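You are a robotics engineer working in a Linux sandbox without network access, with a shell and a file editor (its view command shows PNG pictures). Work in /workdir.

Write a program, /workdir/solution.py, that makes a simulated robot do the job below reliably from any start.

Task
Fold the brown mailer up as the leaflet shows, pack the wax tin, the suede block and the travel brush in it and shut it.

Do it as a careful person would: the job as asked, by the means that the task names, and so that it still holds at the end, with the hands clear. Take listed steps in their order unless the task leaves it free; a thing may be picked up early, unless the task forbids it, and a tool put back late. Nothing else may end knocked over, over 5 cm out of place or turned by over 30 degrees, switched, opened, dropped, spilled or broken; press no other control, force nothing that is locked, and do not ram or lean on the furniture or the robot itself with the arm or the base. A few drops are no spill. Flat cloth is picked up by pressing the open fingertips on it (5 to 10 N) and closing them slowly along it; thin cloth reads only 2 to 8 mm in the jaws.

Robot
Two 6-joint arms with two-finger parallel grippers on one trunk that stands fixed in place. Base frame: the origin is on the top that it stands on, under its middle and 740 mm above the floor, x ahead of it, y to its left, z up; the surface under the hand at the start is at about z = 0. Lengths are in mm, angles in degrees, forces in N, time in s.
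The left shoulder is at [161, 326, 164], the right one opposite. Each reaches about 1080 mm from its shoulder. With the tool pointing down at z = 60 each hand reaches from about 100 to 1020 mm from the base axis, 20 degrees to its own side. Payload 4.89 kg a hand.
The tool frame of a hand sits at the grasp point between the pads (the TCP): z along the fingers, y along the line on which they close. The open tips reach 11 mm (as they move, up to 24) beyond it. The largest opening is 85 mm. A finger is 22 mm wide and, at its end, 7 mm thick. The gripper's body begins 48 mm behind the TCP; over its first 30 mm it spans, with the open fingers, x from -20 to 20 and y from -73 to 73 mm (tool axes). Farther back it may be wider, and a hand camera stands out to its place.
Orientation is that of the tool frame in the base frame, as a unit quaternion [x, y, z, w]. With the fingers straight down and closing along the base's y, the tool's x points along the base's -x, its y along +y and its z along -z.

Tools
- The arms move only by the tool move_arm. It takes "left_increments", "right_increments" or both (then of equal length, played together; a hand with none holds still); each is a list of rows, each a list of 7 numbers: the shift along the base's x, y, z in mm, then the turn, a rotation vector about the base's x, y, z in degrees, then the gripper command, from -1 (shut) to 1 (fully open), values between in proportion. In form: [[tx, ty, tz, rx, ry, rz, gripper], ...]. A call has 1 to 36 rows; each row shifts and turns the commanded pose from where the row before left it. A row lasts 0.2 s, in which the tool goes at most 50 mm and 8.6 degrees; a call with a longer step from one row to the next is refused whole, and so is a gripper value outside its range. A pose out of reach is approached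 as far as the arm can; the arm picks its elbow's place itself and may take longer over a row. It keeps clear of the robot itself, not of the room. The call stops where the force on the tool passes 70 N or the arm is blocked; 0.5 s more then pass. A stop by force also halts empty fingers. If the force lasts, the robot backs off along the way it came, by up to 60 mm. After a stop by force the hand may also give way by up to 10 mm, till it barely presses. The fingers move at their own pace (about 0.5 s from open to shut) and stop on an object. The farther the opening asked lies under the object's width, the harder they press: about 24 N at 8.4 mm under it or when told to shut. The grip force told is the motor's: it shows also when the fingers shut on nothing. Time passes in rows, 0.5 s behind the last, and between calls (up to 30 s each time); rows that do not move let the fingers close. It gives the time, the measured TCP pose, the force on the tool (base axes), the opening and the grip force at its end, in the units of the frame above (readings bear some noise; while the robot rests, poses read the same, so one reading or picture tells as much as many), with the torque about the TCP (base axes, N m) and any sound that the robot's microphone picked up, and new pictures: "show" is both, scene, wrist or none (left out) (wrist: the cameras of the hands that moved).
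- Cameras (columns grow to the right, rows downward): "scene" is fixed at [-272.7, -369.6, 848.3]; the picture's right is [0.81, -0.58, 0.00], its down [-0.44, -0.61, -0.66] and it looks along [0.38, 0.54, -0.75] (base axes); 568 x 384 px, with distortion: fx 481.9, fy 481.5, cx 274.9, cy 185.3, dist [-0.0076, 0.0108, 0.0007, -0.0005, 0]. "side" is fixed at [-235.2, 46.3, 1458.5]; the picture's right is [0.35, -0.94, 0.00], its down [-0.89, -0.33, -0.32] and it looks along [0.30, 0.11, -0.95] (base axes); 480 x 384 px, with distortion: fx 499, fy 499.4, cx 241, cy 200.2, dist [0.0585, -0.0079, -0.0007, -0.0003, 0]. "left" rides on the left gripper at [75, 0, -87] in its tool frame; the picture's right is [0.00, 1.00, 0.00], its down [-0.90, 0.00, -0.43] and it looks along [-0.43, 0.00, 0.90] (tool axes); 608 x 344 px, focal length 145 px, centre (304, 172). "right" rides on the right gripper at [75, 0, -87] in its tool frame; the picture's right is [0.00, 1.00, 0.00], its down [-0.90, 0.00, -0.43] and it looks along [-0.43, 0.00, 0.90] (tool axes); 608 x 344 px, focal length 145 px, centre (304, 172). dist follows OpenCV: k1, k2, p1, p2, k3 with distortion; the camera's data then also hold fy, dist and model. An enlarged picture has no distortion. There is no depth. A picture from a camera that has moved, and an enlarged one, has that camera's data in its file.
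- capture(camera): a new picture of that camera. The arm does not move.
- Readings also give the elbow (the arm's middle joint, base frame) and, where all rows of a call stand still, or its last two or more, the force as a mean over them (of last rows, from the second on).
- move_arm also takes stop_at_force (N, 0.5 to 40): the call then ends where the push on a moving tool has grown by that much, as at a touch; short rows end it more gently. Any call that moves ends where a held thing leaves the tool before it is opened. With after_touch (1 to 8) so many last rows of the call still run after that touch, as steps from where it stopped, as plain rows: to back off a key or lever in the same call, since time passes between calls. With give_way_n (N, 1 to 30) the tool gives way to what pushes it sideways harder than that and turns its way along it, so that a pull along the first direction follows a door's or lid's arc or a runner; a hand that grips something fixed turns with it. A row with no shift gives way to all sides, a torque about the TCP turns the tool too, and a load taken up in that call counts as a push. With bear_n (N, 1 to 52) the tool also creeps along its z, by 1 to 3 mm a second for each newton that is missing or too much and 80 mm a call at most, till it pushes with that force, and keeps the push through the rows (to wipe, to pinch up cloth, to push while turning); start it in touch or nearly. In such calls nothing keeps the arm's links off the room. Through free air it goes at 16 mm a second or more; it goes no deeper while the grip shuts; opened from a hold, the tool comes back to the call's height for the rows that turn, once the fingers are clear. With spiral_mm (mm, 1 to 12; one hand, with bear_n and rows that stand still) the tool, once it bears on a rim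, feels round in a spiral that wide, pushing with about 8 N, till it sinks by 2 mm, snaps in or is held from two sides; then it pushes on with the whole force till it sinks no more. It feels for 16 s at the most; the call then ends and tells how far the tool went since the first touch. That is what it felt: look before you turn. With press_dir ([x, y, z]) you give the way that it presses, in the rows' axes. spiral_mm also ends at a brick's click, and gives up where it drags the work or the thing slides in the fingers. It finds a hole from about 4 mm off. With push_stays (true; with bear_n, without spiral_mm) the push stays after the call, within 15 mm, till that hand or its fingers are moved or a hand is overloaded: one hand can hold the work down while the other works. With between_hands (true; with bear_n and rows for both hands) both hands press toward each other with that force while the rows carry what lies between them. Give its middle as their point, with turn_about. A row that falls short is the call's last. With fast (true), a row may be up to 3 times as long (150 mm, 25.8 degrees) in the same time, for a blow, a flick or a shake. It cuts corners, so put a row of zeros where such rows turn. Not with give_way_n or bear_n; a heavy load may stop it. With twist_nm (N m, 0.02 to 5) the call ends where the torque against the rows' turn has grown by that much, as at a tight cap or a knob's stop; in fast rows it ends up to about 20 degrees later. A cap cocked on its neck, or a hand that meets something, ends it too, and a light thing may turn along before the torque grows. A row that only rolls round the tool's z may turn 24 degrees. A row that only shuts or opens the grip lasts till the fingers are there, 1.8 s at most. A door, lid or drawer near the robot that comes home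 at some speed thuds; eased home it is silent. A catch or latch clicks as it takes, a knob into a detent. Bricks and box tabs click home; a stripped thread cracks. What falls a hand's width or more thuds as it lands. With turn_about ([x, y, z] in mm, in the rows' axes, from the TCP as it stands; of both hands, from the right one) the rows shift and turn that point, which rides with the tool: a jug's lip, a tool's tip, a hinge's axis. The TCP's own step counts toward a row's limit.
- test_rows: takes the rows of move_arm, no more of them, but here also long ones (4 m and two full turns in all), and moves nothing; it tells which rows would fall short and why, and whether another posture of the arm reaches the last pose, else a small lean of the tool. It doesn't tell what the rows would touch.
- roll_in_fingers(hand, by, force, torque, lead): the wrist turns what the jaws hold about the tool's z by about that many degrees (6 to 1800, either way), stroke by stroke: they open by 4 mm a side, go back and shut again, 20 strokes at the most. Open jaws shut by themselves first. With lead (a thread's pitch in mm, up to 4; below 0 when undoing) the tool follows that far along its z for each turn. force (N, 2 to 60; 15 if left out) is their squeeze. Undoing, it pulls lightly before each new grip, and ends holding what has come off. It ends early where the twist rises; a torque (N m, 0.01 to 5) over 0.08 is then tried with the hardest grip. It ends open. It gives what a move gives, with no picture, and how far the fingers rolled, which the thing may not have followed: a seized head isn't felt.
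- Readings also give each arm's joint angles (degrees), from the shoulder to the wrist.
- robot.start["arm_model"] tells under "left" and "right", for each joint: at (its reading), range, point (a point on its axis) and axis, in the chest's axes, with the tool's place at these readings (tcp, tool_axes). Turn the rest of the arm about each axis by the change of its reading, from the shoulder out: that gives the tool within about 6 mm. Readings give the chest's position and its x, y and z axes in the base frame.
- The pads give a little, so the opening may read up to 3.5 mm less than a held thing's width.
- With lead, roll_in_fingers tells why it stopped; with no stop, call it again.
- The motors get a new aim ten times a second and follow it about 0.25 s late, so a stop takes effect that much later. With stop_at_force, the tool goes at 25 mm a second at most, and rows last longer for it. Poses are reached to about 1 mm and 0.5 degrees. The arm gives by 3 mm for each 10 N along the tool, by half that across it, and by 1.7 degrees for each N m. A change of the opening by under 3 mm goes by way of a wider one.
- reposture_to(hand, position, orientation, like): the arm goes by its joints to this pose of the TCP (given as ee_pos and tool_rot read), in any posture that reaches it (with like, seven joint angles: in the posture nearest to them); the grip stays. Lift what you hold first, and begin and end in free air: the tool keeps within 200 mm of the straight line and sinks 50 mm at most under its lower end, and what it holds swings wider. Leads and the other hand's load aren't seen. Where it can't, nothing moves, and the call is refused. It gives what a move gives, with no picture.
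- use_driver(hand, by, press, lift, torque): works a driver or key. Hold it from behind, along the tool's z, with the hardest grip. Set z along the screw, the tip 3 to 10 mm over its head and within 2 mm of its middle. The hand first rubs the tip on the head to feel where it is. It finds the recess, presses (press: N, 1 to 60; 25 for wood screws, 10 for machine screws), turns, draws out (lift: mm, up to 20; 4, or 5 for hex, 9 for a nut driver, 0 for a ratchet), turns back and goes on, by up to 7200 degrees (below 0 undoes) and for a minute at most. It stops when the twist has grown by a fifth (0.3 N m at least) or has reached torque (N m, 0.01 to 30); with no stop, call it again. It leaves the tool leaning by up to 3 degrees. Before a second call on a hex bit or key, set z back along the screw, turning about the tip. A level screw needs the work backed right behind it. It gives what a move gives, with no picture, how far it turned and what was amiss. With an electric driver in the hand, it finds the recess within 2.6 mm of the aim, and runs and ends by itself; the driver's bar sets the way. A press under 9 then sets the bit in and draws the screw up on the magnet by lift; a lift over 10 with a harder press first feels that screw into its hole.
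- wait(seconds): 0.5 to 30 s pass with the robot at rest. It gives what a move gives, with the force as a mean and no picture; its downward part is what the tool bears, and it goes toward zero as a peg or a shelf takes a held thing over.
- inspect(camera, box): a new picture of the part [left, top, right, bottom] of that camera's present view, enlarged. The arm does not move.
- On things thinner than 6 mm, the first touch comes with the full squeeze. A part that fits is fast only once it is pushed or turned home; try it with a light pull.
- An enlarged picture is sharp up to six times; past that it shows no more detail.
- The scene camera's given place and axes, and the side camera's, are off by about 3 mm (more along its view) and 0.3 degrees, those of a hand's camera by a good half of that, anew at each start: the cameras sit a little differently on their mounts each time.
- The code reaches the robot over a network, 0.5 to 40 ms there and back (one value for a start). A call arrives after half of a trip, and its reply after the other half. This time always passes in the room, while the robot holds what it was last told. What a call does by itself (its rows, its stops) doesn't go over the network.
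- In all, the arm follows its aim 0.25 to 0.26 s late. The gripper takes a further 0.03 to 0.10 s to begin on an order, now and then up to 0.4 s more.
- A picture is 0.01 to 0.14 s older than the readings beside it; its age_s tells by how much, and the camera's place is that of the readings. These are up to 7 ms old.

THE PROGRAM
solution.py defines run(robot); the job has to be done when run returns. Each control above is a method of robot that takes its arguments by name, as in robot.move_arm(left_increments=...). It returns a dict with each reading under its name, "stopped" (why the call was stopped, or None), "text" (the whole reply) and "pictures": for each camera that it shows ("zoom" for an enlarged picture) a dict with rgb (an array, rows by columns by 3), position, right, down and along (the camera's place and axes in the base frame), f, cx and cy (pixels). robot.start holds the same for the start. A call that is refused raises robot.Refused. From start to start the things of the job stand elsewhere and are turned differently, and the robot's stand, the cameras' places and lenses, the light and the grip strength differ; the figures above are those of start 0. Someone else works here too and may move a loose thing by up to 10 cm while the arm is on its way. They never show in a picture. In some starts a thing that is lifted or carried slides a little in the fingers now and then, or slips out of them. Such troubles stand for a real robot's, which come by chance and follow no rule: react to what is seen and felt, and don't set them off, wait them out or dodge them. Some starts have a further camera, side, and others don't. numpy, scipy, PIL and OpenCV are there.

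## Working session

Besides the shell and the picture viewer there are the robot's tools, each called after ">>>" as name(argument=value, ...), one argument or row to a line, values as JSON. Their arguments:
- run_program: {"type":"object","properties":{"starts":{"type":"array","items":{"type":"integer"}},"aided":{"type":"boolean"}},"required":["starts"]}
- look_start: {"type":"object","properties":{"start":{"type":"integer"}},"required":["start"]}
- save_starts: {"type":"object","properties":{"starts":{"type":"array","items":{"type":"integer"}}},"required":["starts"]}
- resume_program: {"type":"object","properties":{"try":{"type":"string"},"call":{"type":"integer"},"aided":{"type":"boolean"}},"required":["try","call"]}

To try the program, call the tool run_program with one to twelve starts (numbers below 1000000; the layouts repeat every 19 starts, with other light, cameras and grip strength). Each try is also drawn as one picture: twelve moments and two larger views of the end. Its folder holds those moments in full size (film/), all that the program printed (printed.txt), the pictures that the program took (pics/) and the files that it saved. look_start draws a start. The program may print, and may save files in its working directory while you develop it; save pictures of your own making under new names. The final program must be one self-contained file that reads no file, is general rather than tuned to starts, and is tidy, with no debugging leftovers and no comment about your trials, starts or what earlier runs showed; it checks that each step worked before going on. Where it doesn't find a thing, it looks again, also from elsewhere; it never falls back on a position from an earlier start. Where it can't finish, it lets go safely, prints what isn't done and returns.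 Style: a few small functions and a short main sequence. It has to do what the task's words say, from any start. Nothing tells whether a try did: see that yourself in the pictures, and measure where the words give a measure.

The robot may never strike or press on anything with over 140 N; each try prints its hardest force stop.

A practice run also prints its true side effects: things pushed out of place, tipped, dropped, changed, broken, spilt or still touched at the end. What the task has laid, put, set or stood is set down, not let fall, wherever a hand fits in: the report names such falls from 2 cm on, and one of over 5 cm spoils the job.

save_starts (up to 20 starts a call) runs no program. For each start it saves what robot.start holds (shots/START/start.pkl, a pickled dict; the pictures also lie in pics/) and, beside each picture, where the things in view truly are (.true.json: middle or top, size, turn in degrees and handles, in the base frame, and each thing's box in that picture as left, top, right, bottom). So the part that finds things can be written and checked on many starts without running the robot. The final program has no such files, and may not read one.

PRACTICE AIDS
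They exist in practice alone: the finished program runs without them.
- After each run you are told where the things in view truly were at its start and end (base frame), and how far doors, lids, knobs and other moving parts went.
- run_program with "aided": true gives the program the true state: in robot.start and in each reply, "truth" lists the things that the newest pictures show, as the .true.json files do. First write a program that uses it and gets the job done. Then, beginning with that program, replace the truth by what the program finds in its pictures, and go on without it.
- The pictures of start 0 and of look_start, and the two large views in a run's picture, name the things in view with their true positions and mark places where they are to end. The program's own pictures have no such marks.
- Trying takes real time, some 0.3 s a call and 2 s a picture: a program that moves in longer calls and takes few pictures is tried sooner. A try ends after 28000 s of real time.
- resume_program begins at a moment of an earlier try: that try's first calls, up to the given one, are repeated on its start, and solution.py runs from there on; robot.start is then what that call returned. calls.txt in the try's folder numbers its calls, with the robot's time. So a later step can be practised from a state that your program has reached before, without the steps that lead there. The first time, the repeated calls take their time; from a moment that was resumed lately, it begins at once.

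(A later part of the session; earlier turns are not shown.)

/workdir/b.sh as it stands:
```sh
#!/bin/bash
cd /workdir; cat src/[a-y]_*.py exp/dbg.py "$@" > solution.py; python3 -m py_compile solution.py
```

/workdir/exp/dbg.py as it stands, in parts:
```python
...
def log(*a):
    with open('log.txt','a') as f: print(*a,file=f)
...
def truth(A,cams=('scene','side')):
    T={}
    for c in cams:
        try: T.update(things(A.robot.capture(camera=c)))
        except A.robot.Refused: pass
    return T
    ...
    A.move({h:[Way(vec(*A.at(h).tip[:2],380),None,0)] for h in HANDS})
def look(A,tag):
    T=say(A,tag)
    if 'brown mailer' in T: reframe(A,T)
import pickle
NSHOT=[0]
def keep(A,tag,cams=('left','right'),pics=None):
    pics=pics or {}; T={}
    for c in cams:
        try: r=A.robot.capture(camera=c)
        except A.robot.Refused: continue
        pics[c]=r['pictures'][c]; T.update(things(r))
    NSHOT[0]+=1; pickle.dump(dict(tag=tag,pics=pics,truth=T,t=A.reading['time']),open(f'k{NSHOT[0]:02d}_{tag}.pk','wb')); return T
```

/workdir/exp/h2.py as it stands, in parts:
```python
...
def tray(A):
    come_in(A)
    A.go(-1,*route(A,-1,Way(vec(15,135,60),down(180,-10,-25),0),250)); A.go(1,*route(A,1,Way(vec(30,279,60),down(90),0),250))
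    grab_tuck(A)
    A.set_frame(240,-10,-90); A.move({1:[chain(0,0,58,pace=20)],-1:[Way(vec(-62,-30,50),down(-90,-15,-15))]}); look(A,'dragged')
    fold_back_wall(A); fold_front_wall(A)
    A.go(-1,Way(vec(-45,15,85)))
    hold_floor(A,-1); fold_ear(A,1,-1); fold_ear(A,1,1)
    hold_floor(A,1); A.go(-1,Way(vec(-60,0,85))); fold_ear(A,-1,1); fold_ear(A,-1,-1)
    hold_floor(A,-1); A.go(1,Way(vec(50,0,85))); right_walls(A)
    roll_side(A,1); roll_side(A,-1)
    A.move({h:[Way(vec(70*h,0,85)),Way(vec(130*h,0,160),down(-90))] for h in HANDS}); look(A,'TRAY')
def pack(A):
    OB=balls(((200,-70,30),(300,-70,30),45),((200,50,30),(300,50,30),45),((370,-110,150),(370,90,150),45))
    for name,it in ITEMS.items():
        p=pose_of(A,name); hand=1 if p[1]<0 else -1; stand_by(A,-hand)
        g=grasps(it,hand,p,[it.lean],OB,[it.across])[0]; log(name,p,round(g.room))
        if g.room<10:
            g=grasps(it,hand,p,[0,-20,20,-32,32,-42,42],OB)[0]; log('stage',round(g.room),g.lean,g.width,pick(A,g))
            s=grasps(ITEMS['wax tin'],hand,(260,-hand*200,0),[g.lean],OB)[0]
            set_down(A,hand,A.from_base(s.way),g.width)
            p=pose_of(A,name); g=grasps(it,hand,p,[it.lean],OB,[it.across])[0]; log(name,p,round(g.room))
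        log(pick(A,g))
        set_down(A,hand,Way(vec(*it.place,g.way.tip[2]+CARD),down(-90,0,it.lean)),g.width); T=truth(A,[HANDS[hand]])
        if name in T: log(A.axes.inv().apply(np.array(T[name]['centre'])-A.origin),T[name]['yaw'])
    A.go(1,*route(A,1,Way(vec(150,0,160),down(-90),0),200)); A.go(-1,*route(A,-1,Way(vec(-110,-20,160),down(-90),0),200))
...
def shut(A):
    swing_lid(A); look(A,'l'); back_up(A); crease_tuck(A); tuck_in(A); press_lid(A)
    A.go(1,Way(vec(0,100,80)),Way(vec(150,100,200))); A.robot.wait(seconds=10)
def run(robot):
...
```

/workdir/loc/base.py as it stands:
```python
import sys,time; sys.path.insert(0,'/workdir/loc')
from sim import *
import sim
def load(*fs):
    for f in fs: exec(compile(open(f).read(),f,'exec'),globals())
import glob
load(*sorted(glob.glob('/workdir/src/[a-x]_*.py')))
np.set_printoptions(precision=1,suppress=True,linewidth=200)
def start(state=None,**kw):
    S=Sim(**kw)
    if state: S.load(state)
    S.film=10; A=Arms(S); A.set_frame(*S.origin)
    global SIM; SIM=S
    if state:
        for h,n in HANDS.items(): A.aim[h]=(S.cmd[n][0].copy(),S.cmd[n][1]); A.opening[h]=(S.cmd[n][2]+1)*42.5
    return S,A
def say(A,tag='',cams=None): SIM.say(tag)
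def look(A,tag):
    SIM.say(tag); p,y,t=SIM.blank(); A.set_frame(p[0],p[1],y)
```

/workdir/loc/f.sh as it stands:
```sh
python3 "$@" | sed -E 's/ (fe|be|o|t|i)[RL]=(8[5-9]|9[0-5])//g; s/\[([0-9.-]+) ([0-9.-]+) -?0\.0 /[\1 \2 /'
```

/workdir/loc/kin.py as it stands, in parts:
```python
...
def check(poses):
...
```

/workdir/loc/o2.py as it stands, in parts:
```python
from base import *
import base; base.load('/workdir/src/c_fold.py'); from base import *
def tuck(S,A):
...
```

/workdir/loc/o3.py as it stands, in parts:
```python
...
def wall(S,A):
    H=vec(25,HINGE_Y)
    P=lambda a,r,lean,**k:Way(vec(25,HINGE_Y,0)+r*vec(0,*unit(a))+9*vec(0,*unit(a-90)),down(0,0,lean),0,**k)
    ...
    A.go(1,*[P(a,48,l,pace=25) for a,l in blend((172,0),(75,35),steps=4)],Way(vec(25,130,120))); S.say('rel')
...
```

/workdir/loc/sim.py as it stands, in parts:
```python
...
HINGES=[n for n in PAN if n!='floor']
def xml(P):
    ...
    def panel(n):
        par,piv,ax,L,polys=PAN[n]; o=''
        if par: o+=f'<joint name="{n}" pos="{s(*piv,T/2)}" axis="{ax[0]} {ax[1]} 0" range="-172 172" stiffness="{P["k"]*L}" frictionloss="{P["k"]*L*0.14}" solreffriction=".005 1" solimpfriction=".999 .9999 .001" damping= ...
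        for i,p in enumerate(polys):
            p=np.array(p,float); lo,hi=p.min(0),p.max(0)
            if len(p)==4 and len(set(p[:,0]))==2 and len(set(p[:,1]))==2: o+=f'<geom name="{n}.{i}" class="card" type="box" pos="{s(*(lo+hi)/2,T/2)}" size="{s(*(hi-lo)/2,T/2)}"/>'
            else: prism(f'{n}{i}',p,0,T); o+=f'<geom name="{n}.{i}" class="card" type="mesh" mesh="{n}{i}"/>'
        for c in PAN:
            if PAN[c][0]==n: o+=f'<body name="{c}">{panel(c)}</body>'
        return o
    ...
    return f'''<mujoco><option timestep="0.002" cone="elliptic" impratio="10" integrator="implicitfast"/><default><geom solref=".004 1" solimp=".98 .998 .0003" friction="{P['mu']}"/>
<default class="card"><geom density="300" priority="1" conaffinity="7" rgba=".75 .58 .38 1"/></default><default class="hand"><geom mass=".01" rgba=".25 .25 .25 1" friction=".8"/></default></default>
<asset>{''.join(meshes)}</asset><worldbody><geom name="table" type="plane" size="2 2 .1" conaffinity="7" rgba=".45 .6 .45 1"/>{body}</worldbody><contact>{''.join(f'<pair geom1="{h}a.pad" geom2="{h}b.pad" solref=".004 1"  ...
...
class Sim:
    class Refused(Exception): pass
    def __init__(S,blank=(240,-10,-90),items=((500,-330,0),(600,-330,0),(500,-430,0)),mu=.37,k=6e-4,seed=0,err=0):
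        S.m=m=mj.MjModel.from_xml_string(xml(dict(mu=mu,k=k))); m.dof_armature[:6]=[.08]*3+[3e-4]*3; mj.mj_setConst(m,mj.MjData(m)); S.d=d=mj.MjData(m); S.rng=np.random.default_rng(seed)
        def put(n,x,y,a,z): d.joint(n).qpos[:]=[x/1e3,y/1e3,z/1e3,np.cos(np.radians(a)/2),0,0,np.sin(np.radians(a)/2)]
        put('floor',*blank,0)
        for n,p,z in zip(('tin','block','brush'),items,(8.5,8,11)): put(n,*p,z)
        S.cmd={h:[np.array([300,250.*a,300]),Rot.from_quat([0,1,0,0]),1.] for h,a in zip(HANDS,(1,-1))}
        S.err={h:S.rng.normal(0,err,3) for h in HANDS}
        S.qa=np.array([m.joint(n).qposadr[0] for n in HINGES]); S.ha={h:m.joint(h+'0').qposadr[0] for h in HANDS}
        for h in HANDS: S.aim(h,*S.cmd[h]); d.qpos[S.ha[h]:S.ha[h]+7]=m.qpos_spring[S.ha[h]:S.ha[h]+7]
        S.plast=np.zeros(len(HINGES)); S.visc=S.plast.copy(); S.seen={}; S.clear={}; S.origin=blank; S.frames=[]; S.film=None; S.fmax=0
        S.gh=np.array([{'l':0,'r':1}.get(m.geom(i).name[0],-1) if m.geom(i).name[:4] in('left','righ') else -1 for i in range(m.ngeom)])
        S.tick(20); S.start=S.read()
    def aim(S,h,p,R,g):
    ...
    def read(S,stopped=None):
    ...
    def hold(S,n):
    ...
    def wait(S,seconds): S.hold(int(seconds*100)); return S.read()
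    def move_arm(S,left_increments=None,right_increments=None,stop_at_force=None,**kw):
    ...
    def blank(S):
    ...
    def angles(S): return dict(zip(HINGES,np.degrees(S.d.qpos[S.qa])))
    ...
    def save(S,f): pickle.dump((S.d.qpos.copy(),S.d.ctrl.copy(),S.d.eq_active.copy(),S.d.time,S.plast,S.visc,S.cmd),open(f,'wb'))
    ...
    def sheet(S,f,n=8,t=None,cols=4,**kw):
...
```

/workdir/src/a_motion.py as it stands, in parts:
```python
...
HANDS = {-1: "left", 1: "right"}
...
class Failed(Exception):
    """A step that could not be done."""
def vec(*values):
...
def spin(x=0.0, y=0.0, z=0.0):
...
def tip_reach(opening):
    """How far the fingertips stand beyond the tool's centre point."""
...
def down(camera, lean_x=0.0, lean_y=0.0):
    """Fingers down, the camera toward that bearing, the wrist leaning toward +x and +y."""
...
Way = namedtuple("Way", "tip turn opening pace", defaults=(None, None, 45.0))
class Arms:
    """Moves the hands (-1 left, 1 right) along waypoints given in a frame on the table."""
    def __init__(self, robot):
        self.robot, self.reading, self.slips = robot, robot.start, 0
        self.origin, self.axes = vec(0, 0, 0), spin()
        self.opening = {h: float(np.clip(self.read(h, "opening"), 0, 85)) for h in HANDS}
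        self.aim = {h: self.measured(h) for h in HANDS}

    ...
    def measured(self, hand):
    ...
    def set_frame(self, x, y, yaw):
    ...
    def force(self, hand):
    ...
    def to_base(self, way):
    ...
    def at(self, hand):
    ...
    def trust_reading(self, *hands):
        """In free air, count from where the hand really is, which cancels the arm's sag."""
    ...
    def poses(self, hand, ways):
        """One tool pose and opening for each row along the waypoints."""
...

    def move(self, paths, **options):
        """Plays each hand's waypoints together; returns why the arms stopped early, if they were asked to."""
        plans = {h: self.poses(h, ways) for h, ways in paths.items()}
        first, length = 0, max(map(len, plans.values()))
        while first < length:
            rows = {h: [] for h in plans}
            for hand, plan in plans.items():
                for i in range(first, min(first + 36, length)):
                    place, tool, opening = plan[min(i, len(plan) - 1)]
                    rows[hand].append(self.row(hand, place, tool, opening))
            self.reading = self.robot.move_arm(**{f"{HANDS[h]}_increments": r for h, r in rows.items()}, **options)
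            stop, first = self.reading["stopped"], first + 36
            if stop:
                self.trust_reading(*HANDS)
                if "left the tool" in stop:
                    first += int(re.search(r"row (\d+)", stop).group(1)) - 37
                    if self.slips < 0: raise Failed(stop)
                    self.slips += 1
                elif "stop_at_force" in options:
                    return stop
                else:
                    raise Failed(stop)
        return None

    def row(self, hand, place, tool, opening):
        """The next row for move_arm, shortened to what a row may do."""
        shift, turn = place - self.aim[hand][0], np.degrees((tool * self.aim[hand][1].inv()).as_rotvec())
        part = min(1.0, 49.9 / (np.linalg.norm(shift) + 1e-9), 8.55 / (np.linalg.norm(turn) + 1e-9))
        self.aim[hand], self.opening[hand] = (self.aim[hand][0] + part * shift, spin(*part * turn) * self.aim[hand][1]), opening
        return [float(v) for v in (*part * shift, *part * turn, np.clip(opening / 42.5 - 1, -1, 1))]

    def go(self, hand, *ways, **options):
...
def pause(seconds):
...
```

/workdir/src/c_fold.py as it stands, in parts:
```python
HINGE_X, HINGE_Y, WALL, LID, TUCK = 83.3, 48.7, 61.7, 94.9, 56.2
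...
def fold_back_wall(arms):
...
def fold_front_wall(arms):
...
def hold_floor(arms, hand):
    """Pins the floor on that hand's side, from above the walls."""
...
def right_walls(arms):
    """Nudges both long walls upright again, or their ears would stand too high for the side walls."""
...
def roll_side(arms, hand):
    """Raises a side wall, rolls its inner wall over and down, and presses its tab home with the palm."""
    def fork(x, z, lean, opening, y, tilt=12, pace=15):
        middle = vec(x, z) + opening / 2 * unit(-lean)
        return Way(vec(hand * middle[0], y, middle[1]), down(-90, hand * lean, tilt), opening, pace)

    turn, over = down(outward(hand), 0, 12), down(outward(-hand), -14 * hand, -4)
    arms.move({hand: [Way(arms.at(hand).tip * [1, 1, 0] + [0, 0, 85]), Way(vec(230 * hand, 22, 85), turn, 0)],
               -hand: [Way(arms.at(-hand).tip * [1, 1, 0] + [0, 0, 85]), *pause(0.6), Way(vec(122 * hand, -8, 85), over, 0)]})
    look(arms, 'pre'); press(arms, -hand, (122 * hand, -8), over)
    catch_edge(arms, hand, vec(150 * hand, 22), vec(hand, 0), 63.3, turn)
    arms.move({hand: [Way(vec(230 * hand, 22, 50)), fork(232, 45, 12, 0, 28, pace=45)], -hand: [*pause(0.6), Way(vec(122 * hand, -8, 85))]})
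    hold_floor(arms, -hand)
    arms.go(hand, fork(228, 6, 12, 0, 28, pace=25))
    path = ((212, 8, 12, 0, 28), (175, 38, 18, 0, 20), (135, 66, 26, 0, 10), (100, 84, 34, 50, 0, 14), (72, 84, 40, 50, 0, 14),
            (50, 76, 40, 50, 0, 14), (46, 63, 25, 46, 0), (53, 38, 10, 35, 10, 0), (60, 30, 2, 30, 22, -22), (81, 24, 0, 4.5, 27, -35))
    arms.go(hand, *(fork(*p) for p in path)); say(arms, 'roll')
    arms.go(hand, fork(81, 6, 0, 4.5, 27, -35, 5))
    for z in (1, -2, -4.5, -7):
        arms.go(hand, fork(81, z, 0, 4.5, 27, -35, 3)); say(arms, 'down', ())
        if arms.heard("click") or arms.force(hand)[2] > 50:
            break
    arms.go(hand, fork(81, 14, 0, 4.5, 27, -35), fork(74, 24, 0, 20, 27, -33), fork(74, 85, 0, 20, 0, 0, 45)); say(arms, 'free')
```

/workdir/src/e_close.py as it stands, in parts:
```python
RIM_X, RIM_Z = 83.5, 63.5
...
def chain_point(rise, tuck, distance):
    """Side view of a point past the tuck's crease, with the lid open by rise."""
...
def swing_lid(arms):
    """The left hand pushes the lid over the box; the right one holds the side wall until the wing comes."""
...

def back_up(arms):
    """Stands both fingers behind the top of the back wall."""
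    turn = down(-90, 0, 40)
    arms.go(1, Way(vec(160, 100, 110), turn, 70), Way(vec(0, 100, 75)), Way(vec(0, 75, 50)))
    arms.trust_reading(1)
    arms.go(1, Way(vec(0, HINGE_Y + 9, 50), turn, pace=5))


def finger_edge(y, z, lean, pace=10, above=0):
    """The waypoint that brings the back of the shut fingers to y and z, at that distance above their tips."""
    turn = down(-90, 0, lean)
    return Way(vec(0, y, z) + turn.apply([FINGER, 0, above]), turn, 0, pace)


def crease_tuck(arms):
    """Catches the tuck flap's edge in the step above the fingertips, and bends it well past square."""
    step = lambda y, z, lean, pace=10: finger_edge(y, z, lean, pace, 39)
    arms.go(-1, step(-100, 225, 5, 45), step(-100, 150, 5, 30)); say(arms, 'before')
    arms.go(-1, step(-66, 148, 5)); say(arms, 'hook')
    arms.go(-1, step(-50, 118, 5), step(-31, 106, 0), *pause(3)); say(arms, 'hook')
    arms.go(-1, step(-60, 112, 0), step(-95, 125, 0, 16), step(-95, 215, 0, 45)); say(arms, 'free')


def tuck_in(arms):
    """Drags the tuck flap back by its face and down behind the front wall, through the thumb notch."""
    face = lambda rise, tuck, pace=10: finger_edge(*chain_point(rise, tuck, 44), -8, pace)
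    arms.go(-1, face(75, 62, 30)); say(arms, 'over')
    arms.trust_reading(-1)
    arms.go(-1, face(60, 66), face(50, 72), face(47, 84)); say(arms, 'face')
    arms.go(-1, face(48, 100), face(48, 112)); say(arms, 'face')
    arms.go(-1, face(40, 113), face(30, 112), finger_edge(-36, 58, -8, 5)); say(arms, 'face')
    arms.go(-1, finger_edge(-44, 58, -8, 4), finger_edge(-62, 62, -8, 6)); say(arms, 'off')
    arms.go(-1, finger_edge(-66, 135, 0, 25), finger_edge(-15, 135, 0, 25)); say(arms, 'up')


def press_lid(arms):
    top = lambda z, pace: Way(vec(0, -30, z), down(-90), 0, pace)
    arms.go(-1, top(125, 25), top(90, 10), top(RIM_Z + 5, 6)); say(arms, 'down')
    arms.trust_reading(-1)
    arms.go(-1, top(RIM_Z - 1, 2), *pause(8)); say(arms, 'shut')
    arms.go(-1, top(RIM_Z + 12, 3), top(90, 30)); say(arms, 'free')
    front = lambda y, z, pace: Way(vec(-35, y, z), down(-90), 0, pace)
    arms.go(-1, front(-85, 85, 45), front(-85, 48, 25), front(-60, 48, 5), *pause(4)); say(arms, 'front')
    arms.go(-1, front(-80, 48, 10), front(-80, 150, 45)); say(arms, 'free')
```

View /workdir/loc/v.png

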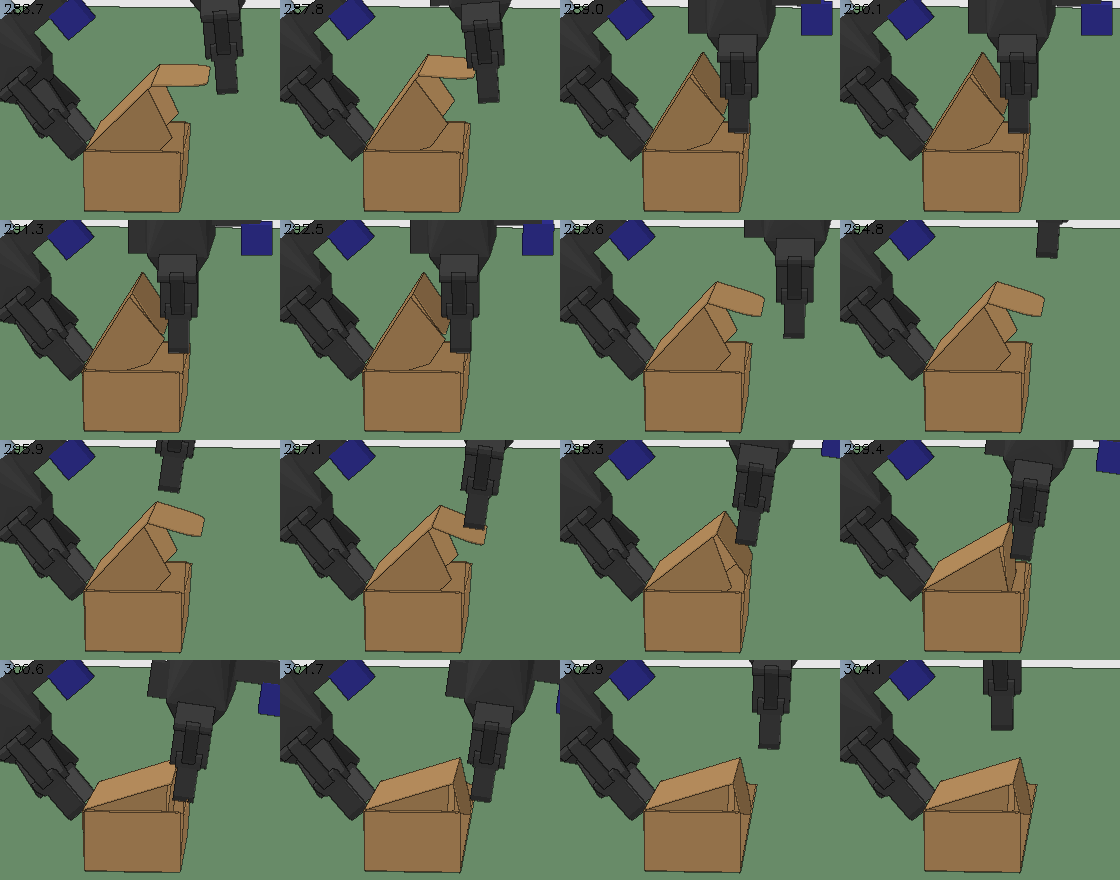

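```bash
cd /workdir/loc; python3 - <<'E'
s=open('sim.py').read()
s=s.replace('frictionloss="{P["k"]*L*0.14}"','frictionloss="{P["k"]*L*np.radians(P["band"])}"').replace('<geom density="300"','<geom density="{P[\'rho\']}"')
s=s.replace('k=6e-4,seed=0,err=0):','k=6e-4,seed=0,err=0,band=8,rho=300,off=0):').replace('dict(mu=mu,k=k)','dict(mu=mu,k=k,band=band,rho=rho)')
open('sim.py','w').write(s)
s=open('../src/e_close.py').read()
a=s.index('def crease_tuck'); b=s.index('def press_lid')
s=s[:a]+'''def crease_tuck(arms):
    """Catches the tuck flap's edge in the step above the fingertips, and bends it well past square."""
    step = lambda y, z, lean, pace=10: finger_edge(y, z, lean, pace, 39)
    arms.go(-1, step(-100, 225, 5, 45), step(-100, 168, 5, 30)); say(arms, 'before')
    arms.go(-1, step(-56, 168, 5), step(-53, 150, 5)); say(arms, 'hook')
    arms.go(-1, step(-46, 118, 5), step(-31, 106, 0), *pause(3)); say(arms, 'hook')
    arms.go(-1, step(-60, 112, 0), step(-95, 125, 0, 16), step(-95, 215, 0, 45)); say(arms, 'free')


def tuck_in(arms):
    """Drags the tuck flap back by its face and down behind the front wall, through the thumb notch."""
    face = lambda rise, tuck, lean, pace=10: finger_edge(*chain_point(rise, tuck, 33), lean, pace)
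    arms.go(-1, face(80, 58, -8, 30)); say(arms, 'over')
    arms.trust_reading(-1)
    arms.go(-1, face(60, 64, -8), face(50, 72, -8), face(46, 84, -8)); say(arms, 'face')
    arms.go(-1, face(46, 100, -8), face(44, 114, -2)); say(arms, 'face')
    arms.go(-1, face(34, 114, 4), face(25, 108, 8), finger_edge(-38, 66, 8, 6)); say(arms, 'face')
    arms.go(-1, finger_edge(-42, 56, 10, 4), *pause(2)); say(arms, 'face')
    arms.go(-1, finger_edge(-48, 56, 10, 3), finger_edge(-66, 58, 10, 6)); say(arms, 'off')
    arms.go(-1, finger_edge(-72, 135, 0, 25), finger_edge(-15, 135, 0, 25)); say(arms, 'up')


'''+s[b:]
open('../src/e_close.py','w').write(s)
E
cat > q3.py <<'E'
from base import *
import base,sys
def one(seed):
    r=np.random.default_rng(seed); mu=r.uniform(.27,.48); band=r.uniform(2,6); S,A=start('s5.pk',mu=mu,band=band,rho=r.uniform(250,400)); S.film=None; out=[]
    S.plast[HINGES.index('lid')]=-7
    for n in('wR','wL'): S.plast[HINGES.index(n)]-=4
    S.hold(30)
    def say(A,tag='',cams=None):
        if tag in('face','hook','off','free'): a=S.angles(); out.append(f"{tag[:2]} {a['lid']+a['back']-90:.0f}/{a['tuck']:.0f}")
    base.say=say
    def look():
        p,y,t=S.blank(); e=r.normal(0,1.5,3)*[1,1,.6]; A.set_frame(p[0]+e[0],p[1]+e[1],y+e[2]); return e
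    look(); swing_lid(A); look(); back_up(A); e=look(); crease_tuck(A); tuck_in(A); press_lid(A); S.hold(300); a=S.angles()
    return f"mu{mu:.2f} b{band:.0f} e{e} "+' '.join(out[:-2])+' | '+' '.join(f'{k}={a[k]:.0f}' for k in('front','back','lid','tuck'))+f' f{S.fmax:.0f}'
from multiprocessing import Pool
for o in Pool(2).imap(one,range(10)): print(o)
E
time python3 q3.py
```

```text
mu0.40 b3 e[-1.9 -0.9  0. ] fr 39/41 ho 32/54 ho 32/113 fr 34/58 fa 49/76 fa 51/112 fa 72/100 fa 78/92 of 77/92 | front=88 back=88 lid=92 tuck=86 f5
mu0.38 b6 e[0.4 0.  0.5] fr 41/44 ho 29/60 ho 31/118 fr 40/64 fa 51/80 fa 52/121 fa 65/107 fa 72/99 of 71/96 | front=90 back=90 lid=90 tuck=89 f10
mu0.32 b3 e[-0.8  1.5 -0.3] fr 39/42 ho 29/58 ho 32/117 fr 38/61 fa 54/70 fa 53/117 fa 65/107 fa 71/99 of 59/87 | front=91 back=91 lid=51 tuck=62 f9
mu0.29 b3 e[ 5.   0.3 -0.3] fr 40/41 ho 25/66 ho 29/124 fr 39/65 fa 58/69 fa 69/64 fa 88/61 fa 89/38 of 89/37 | front=91 back=91 lid=51 tuck=62 f27
mu0.47 b4 e[0.4 0.4 1.4] fr 41/43 ho 29/58 ho 31/117 fr 40/62 fa 49/81 fa 53/119 fa 73/99 fa 79/91 of 79/92 | front=90 back=89 lid=91 tuck=88 f9
mu0.44 b5 e[ 2.5  0.4 -1.1] fr 41/44 ho 28/61 ho 30/120 fr 41/65 fa 49/84 fa 52/124 fa 65/107 fa 71/99 of 71/94 | front=84 back=91 lid=89 tuck=89 f10
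mu0.38 b3 e[ 0.8  0.3 -1. ] fr 40/42 ho 29/59 ho 31/117 fr 36/61 fa 51/78 fa 54/119 fa 67/105 fa 73/97 of 59/87 | front=91 back=91 lid=50 tuck=63 f9
mu0.40 b6 e[-0.9  0.7  0.3] fr 42/44 ho 30/57 ho 31/116 fr 41/63 fa 50/77 fa 54/118 fa 71/101 fa 77/93 of 77/93 | front=90 back=89 lid=91 tuck=88 f8
mu0.34 b6 e[ 2.1  1.2 -0. ] fr 42/44 ho 28/62 ho 30/120 fr 41/66 fa 53/78 fa 49/122 fa 64/106 fa 70/97 of 59/90 | front=91 back=91 lid=53 tuck=67 f12
mu0.45 b3 e[-1.3 -3.   1.3] fr 40/42 ho 30/57 ho 31/116 fr 38/60 fa 49/79 fa 52/116 fa 73/99 fa 78/92 of 77/91 | front=89 back=89 lid=92 tuck=87 f14
real	1m35.042s
user	2m50.926s
sys	0m0.705s
```

```bash
cd /workdir/loc; python3 - <<'E'
s=open('../src/e_close.py').read()
s=s.replace("""    turn = down(-90, 0, 40)
    arms.go(1, Way(vec(160, 100, 110), turn, 70), Way(vec(0, 100, 75)), Way(vec(0, 75, 50)))""","""    turn = down(90, 0, 40)
    arms.go(1, Way(vec(170, 30, 120), down(0, 0, 20)), Way(vec(160, 100, 110), turn, 70), Way(vec(0, 100, 75)), Way(vec(0, 75, 50)))""")
a=s.index("    arms.go(-1, face(34, 114, 4)"); b=s.index('def press_lid')
s=s[:a]+'''    step = lambda y, z, lean, pace=6: finger_edge(y, z, lean, pace, 39)
    arms.go(-1, face(34, 114, 4), face(25, 108, 8), step(-33, 102, 10)); say(arms, 'face')
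    arms.go(-1, step(-37, 97, 18), step(-39, 95, 30), step(-44, 74, 32), *pause(3)); say(arms, 'face')
    arms.go(-1, step(-62, 78, 32), step(-75, 150, 10, 25), finger_edge(-19, 100, 0, 25)); say(arms, 'off')


'''+s[b:]
s=s.replace("arms.go(-1, top(125, 25), top(90, 10), top(RIM_Z + 5, 6))","arms.go(-1, top(90, 10), top(RIM_Z + 5, 6))")
open('../src/e_close.py','w').write(s)
s=open('q3.py').read()
s=s.replace("+f' f{S.fmax:.0f}'","+f' f{S.fmax:.0f} '+' '.join(f'{k}={v:.0f}' for k,v in S.clear.items() if 'self' in k or 'arms' in k)+' '.join(k for k in S.seen if k.count('.')>1)")
open('q3.py','w').write(s)
E
grep -n "def check" -A22 kin.py | cut -c1-220; time python3 q3.py
```

```text
28:def check(poses):
29-    out={}; caps={}
30-    def note(k,v): out[k]=min(out.get(k,1e9),v)
31-    for h,(p,R) in poses.items():
32-        n='LR'[h>0]; r=ik(h,p,R)
33-        if r is None: note(n+'reach',-99); continue
34-        C,q=r; caps[h]=C; note(n+'w3',175-abs(q['w3'])); note(n+'elbow',164-q['elbow'])
35-        for a,b,r_,k in C:
36-            note(n+'wall',718-max(a[0],b[0])-r_)
37-            if k in('w1','w2','w3','palm','cam'): note(n+'leaf',far(a,b,LEAF)-r_)
38-            for c,d,r2,k2 in MAST: note(n+'mast',seg(a,b,c,d)-r_-r2)
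39-            if k in('w1','w2','w3','palm','cam'):
40-                for c,d,r2,k2 in C[:3]: note(n+'self',seg(a,b,c,d)-r_-r2)
41-    if len(caps)==2:
42-        for a,b,r,k in caps[-1]:
43-            for c,d,r2,k2 in caps[1]: note('arms',seg(a,b,c,d)-r-r2)
44-    return out
45-if __name__=='__main__':
46-    import sys; sys.path.insert(0,'/workdir/loc'); exec(open('/workdir/src/a_motion.py').read())
47-    print(ik(-1,vec(574.8,297.3,244.3),np.diag([-1.,1,-1]))[1],ik(1,vec(546.4,-126.8,297.6),np.diag([-1.,1,-1]))[1])
48-    for h,tip,T in[(1,(426,17,20),down(0,0,48)),(1,(467,17,57),down(0,0,48)),(-1,(250,55,50),down(-90,-30,-15))]:
49-        R=(spin(z=-90)*T).as_matrix(); print({k:round(v) for k,v in check({h:(vec(*tip)-24*R[:,2],R)}).items()})
mu0.40 b3 e[-1.9 -0.9  0. ] fr 39/41 ho 32/54 ho 32/113 fr 34/58 fa 49/76 fa 51/112 fa 74/96 fa 78/89 of 79/89 | front=88 back=88 lid=90 tuck=89 f43 Lself=165 Rself=90 arms=5
mu0.38 b6 e[0.4 0.  0.5] fr 41/44 ho 29/60 ho 31/118 fr 40/64 fa 51/80 fa 52/121 fa 67/104 fa 91/75 of 44/129 | front=79 back=80 lid=60 tuck=74 f56 Lself=165 Rself=90 arms=1
mu0.32 b3 e[-0.8  1.5 -0.3] fr 39/42 ho 29/58 ho 32/117 fr 38/61 fa 54/70 fa 53/117 fa 67/103 fa 90/76 of 67/62 | front=91 back=91 lid=58 tuck=36 f45 Lself=165 Rself=91 arms=2
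mu0.29 b3 e[ 5.   0.3 -0.3] fr 40/41 ho 25/66 ho 29/124 fr 39/65 fa 58/69 fa 69/64 fa 89/58 fa 82/21 of 66/47 | front=85 back=91 lid=49 tuck=-8 f65 Lself=165 Rself=87 arms=-1
mu0.47 b4 e[0.4 0.4 1.4] fr 41/43 ho 29/58 ho 31/117 fr 40/62 fa 49/81 fa 53/119 fa 75/95 fa 90/75 of 48/129 | front=81 back=80 lid=60 tuck=73 f56 Lself=165 Rself=87 arms=6
mu0.44 b5 e[ 2.5  0.4 -1.1] fr 41/44 ho 28/61 ho 30/120 fr 41/65 fa 49/84 fa 52/124 fa 66/104 fa 90/75 of 45/131 | front=80 back=78 lid=60 tuck=74 f55 Lself=165 Rself=91 arms=0
mu0.38 b3 e[ 0.8  0.3 -1. ] fr 40/42 ho 29/59 ho 31/117 fr 36/61 fa 51/79 fa 53/119 fa 68/102 fa 91/75 of 45/128 | front=79 back=79 lid=58 tuck=71 f55 Lself=165 Rself=93 arms=1
mu0.40 b6 e[-0.9  0.7  0.3] fr 42/44 ho 30/57 ho 31/116 fr 41/63 fa 50/77 fa 54/118 fa 72/98 fa 91/75 of 48/127 | front=79 back=79 lid=61 tuck=73 f54 Lself=165 Rself=88 arms=4
mu0.34 b6 e[ 2.1  1.2 -0. ] fr 42/44 ho 28/62 ho 30/120 fr 41/66 fa 53/78 fa 49/122 fa 66/102 fa 92/75 of 42/130 | front=79 back=80 lid=61 tuck=75 f56 Lself=165 Rself=87 arms=-1
mu0.45 b3 e[-1.3 -3.   1.3] fr 40/42 ho 30/57 ho 31/116 fr 38/60 fa 49/79 fa 52/116 fa 75/95 fa 92/73 of 50/127 | front=80 back=83 lid=56 tuck=71 f54 Lself=165 Rself=91 arms=4
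real	1m40.079s
user	3m7.181s
sys	0m0.292s
```

```bash
cd /workdir/loc; cat > q2.py <<'E'
from base import *
S,A=start('s5.pk',band=5); S.plast[HINGES.index('lid')]=-7; look(A,'s')
swing_lid(A); look(A,'l'); back_up(A); look(A,'b'); crease_tuck(A); t=S.d.time; tuck_in(A); t1=S.d.time; press_lid(A); S.hold(300); say(A,'end'); S.save('s6.pk')
S.sheet('v.png',az=-150,el=12,at=(0,-30,80),span=170,n=8,t=(t+6.5,t1-2),W=280,H=240)
E
bash f.sh q2.py | cut -c1-250 | tail -11
```

```text
face t=302.1 [242.9 -10.0 -89.2 0] front=86 back=89 lid=52 tuck=76 wR=95 wL=95 | R.pad>back:0 L.pad>tuck:1
face t=303.0 [243.0 -10.0 -89.2 0] front=85 back=88 lid=55 tuck=119 wR=95 wL=95 | R.pad>back:3 L.pad>tuck:3
face t=304.7 [244.0 -10.0 -89.2 0] front=85 back=88 lid=69 tuck=103 wR=95 wL=95 | R.pad>back:4 L.pad>tuck:2 L.follower>lid:2
face t=309.8 [243.0 -10.0 15.7 -89.2 19] front=79 back=79 lid=101 tuck=75 wR=95 wL=95 | R.pad>back:4 L.pad>tuck:3 L.follower>lid:2 L.finger>front:15 L.spring>lid:1 L.pad>lid:1 !arms=2
off t=312.3 [233.5 -9.8 0.3 -89.2 0] front=79 back=79 lid=55 tuck=128 wR=95 wL=95 | L.finger>front:3 L.pad>lid:1 L.pad>tuck:3 L.spring>lid:1 R.pad>back:2 !arms=7
down t=313.8 [234.1 -9.8 5.4 -89.2 6] front=79 back=79 lid=75 tuck=119 wR=95 wL=95 | R.pad>back:7 L.pad>tuck:2 L.follower>tuck:4 L.spring>lid:7
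shut t=324.0 [234.8 -9.8 10.0 -89.2 12] front=79 back=79 lid=85 tuck=115 wR=95 wL=95 | R.pad>back:14 L.spring>lid:7 L.follower>tuck:6 L.pad>tuck:0
free t=325.7 [233.8 -9.8 2.8 -89.2 3] front=79 back=79 lid=59 tuck=131 wR=95 wL=95 | R.pad>back:14 L.spring>lid:7 L.follower>tuck:6 L.pad>tuck:1
front t=332.0 [232.9 -7.3 -89.3 0] front=91 back=79 lid=69 tuck=102 wR=95 wL=94 | R.pad>back:5 L.spring>lid:5 L.follower>tuck:3 L.pad>tuck:2 L.pad>front:16
free t=333.5 [233.6 -7.3 -89.5 0] front=79 back=81 lid=59 tuck=73 wR=95 wL=94 | L.pad>front:16 R.pad>back:1 L.pad>tuck:1
end t=336.5 [233.6 -7.3 -89.5 0] front=80 back=81 lid=59 tuck=73 wR=95 wL=94 | 
```

View /workdir/loc/v.png

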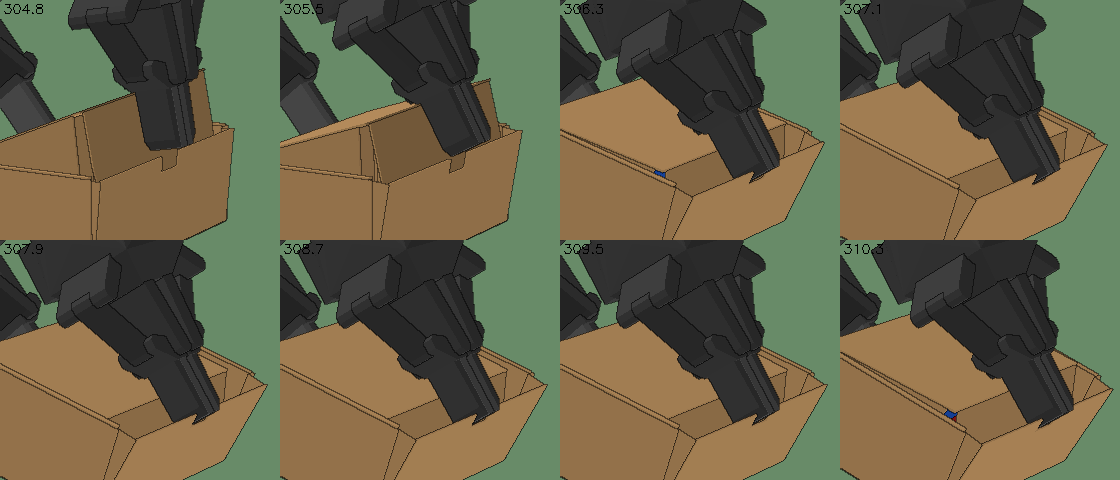

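```bash
cd /workdir/loc; cat > t2.py <<'E'
from base import *
A=Arms.__new__(Arms); A.origin=vec(245,-10,0); A.axes=spin(z=-88)
def P(w):
    w=A.to_base(w); return (w.tip-w.turn.apply([0,0,tip_reach(w.opening)]),w.turn.as_matrix())
for ll in(10,18):
  for cam,lx,ly,x,y,o in[(90,0,40,0,10,70),(90,0,50,0,10,70),(90,0,30,0,10,70),(0,20,38,30,10,0),(0,30,25,40,10,0),(0,35,10,45,0,0),(45,20,35,30,10,0)]:
    print(ll,cam,lx,ly,{k:round(v) for k,v in kin.check({-1:P(finger_edge(-35,101,ll,6,39)),1:P(Way(vec(x,y,82),down(cam,lx,ly),o))}).items() if v<60})
E
python3 t2.py
```

```text
10 90 0 40 {'Lelbow': 41, 'Rw3': 22, 'Relbow': 57, 'arms': 32}
10 90 0 50 {'Lelbow': 41, 'Rw3': 16, 'arms': 47}
10 90 0 30 {'Lelbow': 41, 'Rw3': 27, 'Relbow': 52, 'arms': 2}
10 0 20 38 {'Lelbow': 41, 'Relbow': 44, 'arms': 48}
10 0 30 25 {'Lelbow': 41, 'Relbow': 31, 'arms': 49}
10 0 35 10 {'Lelbow': 41, 'Relbow': 17, 'arms': 41}
10 45 20 35 {'Lelbow': 41, 'Rw3': 49, 'Relbow': 43, 'arms': 44}
18 90 0 40 {'Lelbow': 43, 'Rw3': 22, 'Relbow': 57, 'arms': 3}
18 90 0 50 {'Lelbow': 43, 'Rw3': 16, 'arms': 36}
18 90 0 30 {'Lelbow': 43, 'Rw3': 27, 'Relbow': 52, 'arms': -20}
18 0 20 38 {'Lelbow': 43, 'Relbow': 44, 'arms': 37}
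18 0 30 25 {'Lelbow': 43, 'Relbow': 31, 'arms': 40}
18 0 35 10 {'Lelbow': 43, 'Relbow': 17, 'arms': 37}
18 45 20 35 {'Lelbow': 43, 'Rw3': 49, 'Relbow': 43, 'arms': 33}
```

```bash
cd /workdir/loc; python3 - <<'E'
s=open('../src/e_close.py').read()
a=s.index('def back_up'); b=s.index('def finger_edge')
s=s[:a]+'''def back_up(arms):
    """Stands the right fingers behind the top of the back wall."""
    turn = down(0, 16, 38)
    arms.go(1, Way(vec(160, 100, 110), turn, 0), Way(vec(0, 100, 75)), Way(vec(0, 75, 48)))
    arms.trust_reading(1)
    arms.go(1, Way(vec(-4, HINGE_Y + 9, 48), turn, pace=5))


'''+s[b:]
a=s.index("    arms.go(-1, face(34, 114, 4)")
s=s[:a]+'''    arms.go(-1, face(34, 114, 4), face(25, 108, 8), step(-33, 103, 12), step(-35, 102, 18, 3)); say(arms, 'face')


def press_lid(arms):
    """The right hand takes the lid over from the left one and presses it home."""
    top = lambda y, z, pace: Way(vec(25, y, z), down(0, 16, 38), 0, pace)
    arms.go(1, Way(arms.at(1).tip + [0, 5, 0], pace=2), top(64, 85, 15), top(12, 104, 20), top(10, 90, 6), top(10, 84, 3)); say(arms, 'face')
    arms.go(-1, finger_edge(-50, 106, 18, 6, 39), finger_edge(-85, 125, 0, 20, 39)); say(arms, 'off')
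    arms.go(1, top(4, 76, 4), top(-10, 68, 4), *pause(8)); say(arms, 'shut')
    front = lambda y, z, pace: Way(vec(-35, y, z), down(-90), 0, pace)
    arms.go(-1, front(-85, 85, 45), front(-85, 48, 25), front(-60, 48, 5), *pause(4)); say(arms, 'front')
    arms.go(-1, front(-80, 48, 10), front(-80, 150, 45)); say(arms, 'free')
    arms.go(1, top(-10, 76, 2), top(20, 130, 30)); say(arms, 'free')
'''
open('../src/e_close.py','w').write(s)
E
time python3 q3.py
```

```text
mu0.40 b3 e[-1.9 -0.9  0. ] fr 39/41 ho 32/53 ho 33/111 fr 32/56 fa 49/73 fa 51/108 fa 66/91 fa 70/91 of 70/91 | front=83 back=91 lid=91 tuck=87 f4 Lself=165 Rself=81 arms=27
mu0.38 b6 e[0.4 0.  0.5] fr 41/44 ho 30/57 ho 31/116 fr 38/63 fa 50/78 fa 53/118 fa 68/94 fa 69/94 of 69/94 | front=86 back=91 lid=91 tuck=88 f7 Lself=165 Rself=82 arms=27
mu0.32 b3 e[-0.8  1.5 -0.3] fr 39/42 ho 31/55 ho 32/115 fr 36/59 fa 53/69 fa 56/114 fa 72/93 fa 69/93 of 69/93 | front=83 back=91 lid=91 tuck=87 f6 Lself=165 Rself=83 arms=27
mu0.29 b3 e[ 5.   0.3 -0.3] fr 40/41 ho 25/66 ho 29/124 fr 39/65 fa 58/70 fa 69/64 fa 89/60 fa 89/60 of 63/65 | front=91 back=91 lid=50 tuck=59 f20 Lself=165 Rself=79 arms=27
mu0.47 b4 e[0.4 0.4 1.4] fr 41/43 ho 30/58 ho 31/117 fr 40/62 fa 49/80 fa 53/118 fa 75/91 fa 75/91 of 75/91 | front=84 back=91 lid=91 tuck=87 f9 Lself=165 Rself=78 arms=27
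mu0.44 b5 e[ 2.5  0.4 -1.1] fr 41/44 ho 28/60 ho 30/119 fr 40/64 fa 49/83 fa 52/123 fa 67/95 fa 69/92 of 69/92 | front=85 back=91 lid=91 tuck=88 f9 Lself=165 Rself=83 arms=27
mu0.38 b3 e[ 0.8  0.3 -1. ] fr 40/42 ho 31/56 ho 32/115 fr 34/60 fa 49/78 fa 52/115 fa 73/92 fa 73/91 of 70/91 | front=83 back=91 lid=91 tuck=87 f7 Lself=165 Rself=85 arms=27
mu0.40 b6 e[-0.9  0.7  0.3] fr 42/44 ho 32/54 ho 32/114 fr 38/61 fa 50/75 fa 53/113 fa 73/93 fa 73/93 of 73/93 | front=86 back=91 lid=91 tuck=87 f7 Lself=165 Rself=79 arms=27
mu0.34 b6 e[ 2.1  1.2 -0. ] fr 42/44 ho 28/60 ho 31/119 fr 40/65 fa 52/77 fa 50/120 fa 67/95 fa 69/93 of 69/93 | front=86 back=91 lid=91 tuck=88 f9 Lself=165 Rself=79 arms=26
mu0.45 b3 e[-1.3 -3.   1.3] fr 40/42 ho 32/54 ho 32/113 fr 35/58 fa 49/77 fa 51/112 fa 73/92 fa 72/92 of 71/92 | front=83 back=91 lid=91 tuck=87 f5 Lself=165 Rself=82 arms=27
real	1m25.356s
user	2m40.534s
sys	0m0.306s
```

```bash
cd /workdir/loc; grep -l "s4.pk" *.py; grep -n "save(" p*.py r1.py | cut -c1-160; python3 - <<'E'
s=open('../src/e_close.py').read()
a=s.index("    front = lambda y, z, pace: Way(vec(-35")
s=s[:a]+'''    arms.go(1, top(-10, 76, 2), top(20, 110, 30)); say(arms, 'free')


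def square_up(arms):
    """Nudges the front wall upright against the shut lid."""
    front = lambda y, z, pace: Way(vec(-12, y, z), down(-90), 0, pace)
    back_up(arms)
    arms.go(-1, front(-85, 85, 45), front(-85, 44, 25), front(-60, 44, 5), *pause(4)); say(arms, 'front')
    arms.go(-1, front(-80, 44, 10), front(-80, 150, 45)); say(arms, 'free')
    arms.go(1, Way(vec(0, 80, 60), pace=10), Way(vec(60, 100, 150)))
'''
s=s.replace("arms.go(1, Way(vec(160, 100, 110), turn, 0), Way(vec(0, 100, 75))","arms.go(1, Way(vec(arms.at(1).tip[0], 100, 110), turn, 0), Way(vec(0, 100, 75))")
open('../src/e_close.py','w').write(s)
E
cat p4.py
```

```text
p3.py
p4.py
q1.py
p1.py:6:S.save('s3.pk')
p3.py:2:S,A=start('s3.pk'); hold_floor(A,-1); A.go(1,Way(vec(50,0,85))); right_walls(A); roll_side(A,1); roll_side(A,-1); S.save('s4.pk')
p4.py:7:S.hold(50); S.say('packed'); S.save('s4.pk')
from base import *
S,A=start('s3.pk'); hold_floor(A,-1); A.go(1,Way(vec(50,0,85))); right_walls(A); roll_side(A,1); roll_side(A,-1)
A.move({h:[Way(vec(70*h,0,85)),Way(vec(130*h,0,160),down(-90))] for h in HANDS})
p,y,t=S.blank(); Z=spin(z=y)
for n,q,a in(('tin',(19,-14,10.1),0),('block',(16,29.5,9.6),0),('brush',(-33,4,12.6),90)):
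    S.d.joint(n).qpos[:]=[*(p+Z.apply(q))/1e3,*np.roll((Z*spin(z=a)).as_quat(),1)]
S.hold(50); S.say('packed'); S.save('s4.pk')
```

```bash
cd /workdir; python3 - <<'E'
s=open('src/a_motion.py').read()
a=s.index('    def move(self'); b=s.index('    def row(')
s=s[:a]+'''    def move(self, paths, **options):
        """Plays each hand's waypoints together. After a slip or a jolt to the other hand it goes on where it stopped."""
        plans = {h: self.poses(h, ways) for h, ways in paths.items()}
        resting = {h: [(*self.aim[h], self.opening[h])] for h in HANDS if h not in plans}
        first, length, stops = 0, max(map(len, plans.values())), 0
        while first < length:
            steps = range(first, min(first + 36, length))
            rows = {f"{HANDS[h]}_increments": [self.row(h, *plan[min(i, len(plan) - 1)]) for i in steps] for h, plan in plans.items()}
            self.reading = self.robot.move_arm(**rows, **options)
            stop = self.reading["stopped"]
            if not stop:
                first += 36
                continue
            self.trust_reading(*HANDS); log('STOP', stop[:90])
            stops += 1
            if "stop_at_force" in options:
                return
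            if stops > 3 or not ("left the tool" in stop or any(f"({HANDS[h]} hand)" in stop for h in resting)):
                raise Failed(stop)
            first += int(re.search(r"row (\\d+)", stop).group(1)) - 1
            plans.update(resting)

'''+s[b:]
s=s.replace("self.robot, self.reading, self.slips = robot, robot.start, 0","self.robot, self.reading = robot, robot.start")
open('src/a_motion.py','w').write(s)
s=open('src/c_fold.py').read()
s=s.replace("4.5, 27, -35","4.5, 29, -39").replace("fork(81, 6, 0, 4.5, 29, -39, 5)","fork(81, 11, 0, 4.5, 29, -39, 5)").replace("for z in (1, -2, -4.5, -7):","for z in (6, 3, 0.5, -2, -4.5, -7):").replace("arms.force(hand)[2] > 50","arms.force(hand)[2] > 54")
s=s.replace("fork(81, 14, 0, 4.5, 29, -39), fork(74, 24, 0, 20, 27, -33)","fork(81, 18, 0, 4.5, 29, -39), fork(74, 27, 0, 20, 29, -36)")
open('src/c_fold.py','w').write(s)
s=open('loc/base.py').read()
s+="def log(*a): print(*a)\n"
open('loc/base.py','w').write(s)
E
grep -rhn "left the tool" runs/*/log.txt | head -2 | cut -c1-300; cd loc; cat > t3.py <<'E'
from base import *
S,A=start('s3.pk'); hold_floor(A,-1); A.go(1,Way(vec(50,0,85))); right_walls(A); roll_side(A,1)
E
bash f.sh t3.py | tail -9 | cut -c1-220
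```

```text
22:FAILED stopped in row 2 (left hand): the held thing left the tool; the commanded pose is now the measured one
23:end t=174.9 [247 -13 1 -89 0] iL=126 tL=41 oL=90 beL=90 feL=90 feR=93 beR=90 front=77 back=69 o13.3 |r F[0.5 0.5 4.4] e[0. 0. 0.] STOP stopped in row 2 (left hand): the held thing left the tool; the commanded pose is now the measured one
hold t=180.7 [240.9 -9.8 -89.1 0] front=88 back=86 lid=-33 tuck=45 tR=9 iR=9 wL=-3 | L.pad>oR:32 R.pad>iR:0 L.pad>floor:10
roll t=187.5 [240.9 -9.8 -89.1 0] front=88 back=86 lid=-33 tuck=45 wL=-3 | L.pad>floor:10 R.finger>iR:2 R.follower>iR:1 R.pad>iR:3 R.pad>oR:7
down t=189.5 [240.9 -9.8 -89.1 0] front=88 back=86 lid=-33 tuck=45 wL=-3 | L.pad>floor:10 R.pad>oR:7 R.pad>iR:4 R.palm2>tR:13
down t=190.2 [240.9 -9.8 -89.1 0] front=88 back=86 lid=-33 tuck=45 wL=-3 | L.pad>floor:10 R.pad>oR:3 R.palm2>tR:22 R.pad>iR:1
down t=190.9 [240.9 -9.8 -89.1 0] front=88 back=86 lid=-33 tuck=45 wL=-3 | L.pad>floor:10 R.pad>oR:3 R.palm2>tR:28 R.pad>iR:1
down t=191.6 [240.9 -9.8 -89.1 0] front=88 back=86 lid=-33 tuck=45 wL=-3 | L.pad>floor:10 R.pad>oR:3 R.palm2>tR:35 R.pad>iR:1
down t=192.3 [240.9 -9.8 -89.1 0] front=88 back=86 lid=-33 tuck=45 wL=-3 | L.pad>floor:10 R.pad>oR:3 R.palm2>tR:43 R.pad>iR:1
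down t=193.0 [240.9 -9.8 -89.1 0] front=88 back=86 lid=-33 tuck=45 wL=-3 | L.pad>floor:10 R.pad>oR:3 R.palm2>tR:50 R.pad>iR:1
free t=195.1 [240.9 -9.8 -89.1 0] front=88 back=86 lid=-34 tuck=45 wL=-3 | L.pad>floor:10 R.pad>oR:5 R.palm2>tR:49 R.pad>iR:2
```

```bash
cd /workdir; python3 - <<'E'
s=open('exp/dbg.py').read()
s=s.replace("""def look(A,tag):
    T=say(A,tag)
""","""def look(A,tag):
    T=say(A,tag); keep(A,tag,('left','right','scene'),T=T)
""").replace("def keep(A,tag,cams=('left','right'),pics=None):\n    pics=pics or {}; T={}","def keep(A,tag,cams=('left','right'),T=None):\n    pics={}; T=dict(T or {})")
s=s.replace("t=A.reading['time']),open","t=A.reading['time'],frame=(*A.origin[:2],A.axes.as_rotvec(degrees=True)[2]),hands={h:(*A.measured(h),A.opening[h]) for h in HANDS}),open")
open('exp/dbg.py','w').write(s)
s=open('exp/h2.py').read()
s=s.replace("fold_back_wall(A); fold_front_wall(A)","fold_back_wall(A); look(A,'back'); fold_front_wall(A)")
s=s.replace("right_walls(A)\n","look(A,'ears'); right_walls(A)\n")
s=s.replace("swing_lid(A); look(A,'l'); back_up(A); crease_tuck(A); tuck_in(A); press_lid(A)\n    A.go(1,Way(vec(0,100,80)),Way(vec(150,100,200))); A.robot.wait(seconds=10)",
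"swing_lid(A); look(A,'l'); back_up(A); look(A,'b'); crease_tuck(A); look(A,'h'); tuck_in(A); keep(A,'in',T=truth(A)); press_lid(A); look(A,'p'); square_up(A)\n    A.robot.wait(seconds=30); look(A,'done')")
s=s.replace("if name in T: log(A.axes","keep(A,'item')\n        if name in T: log(A.axes")
open('exp/h2.py','w').write(s)
E
./b.sh exp/h2.py
```

```text
(no output)
```

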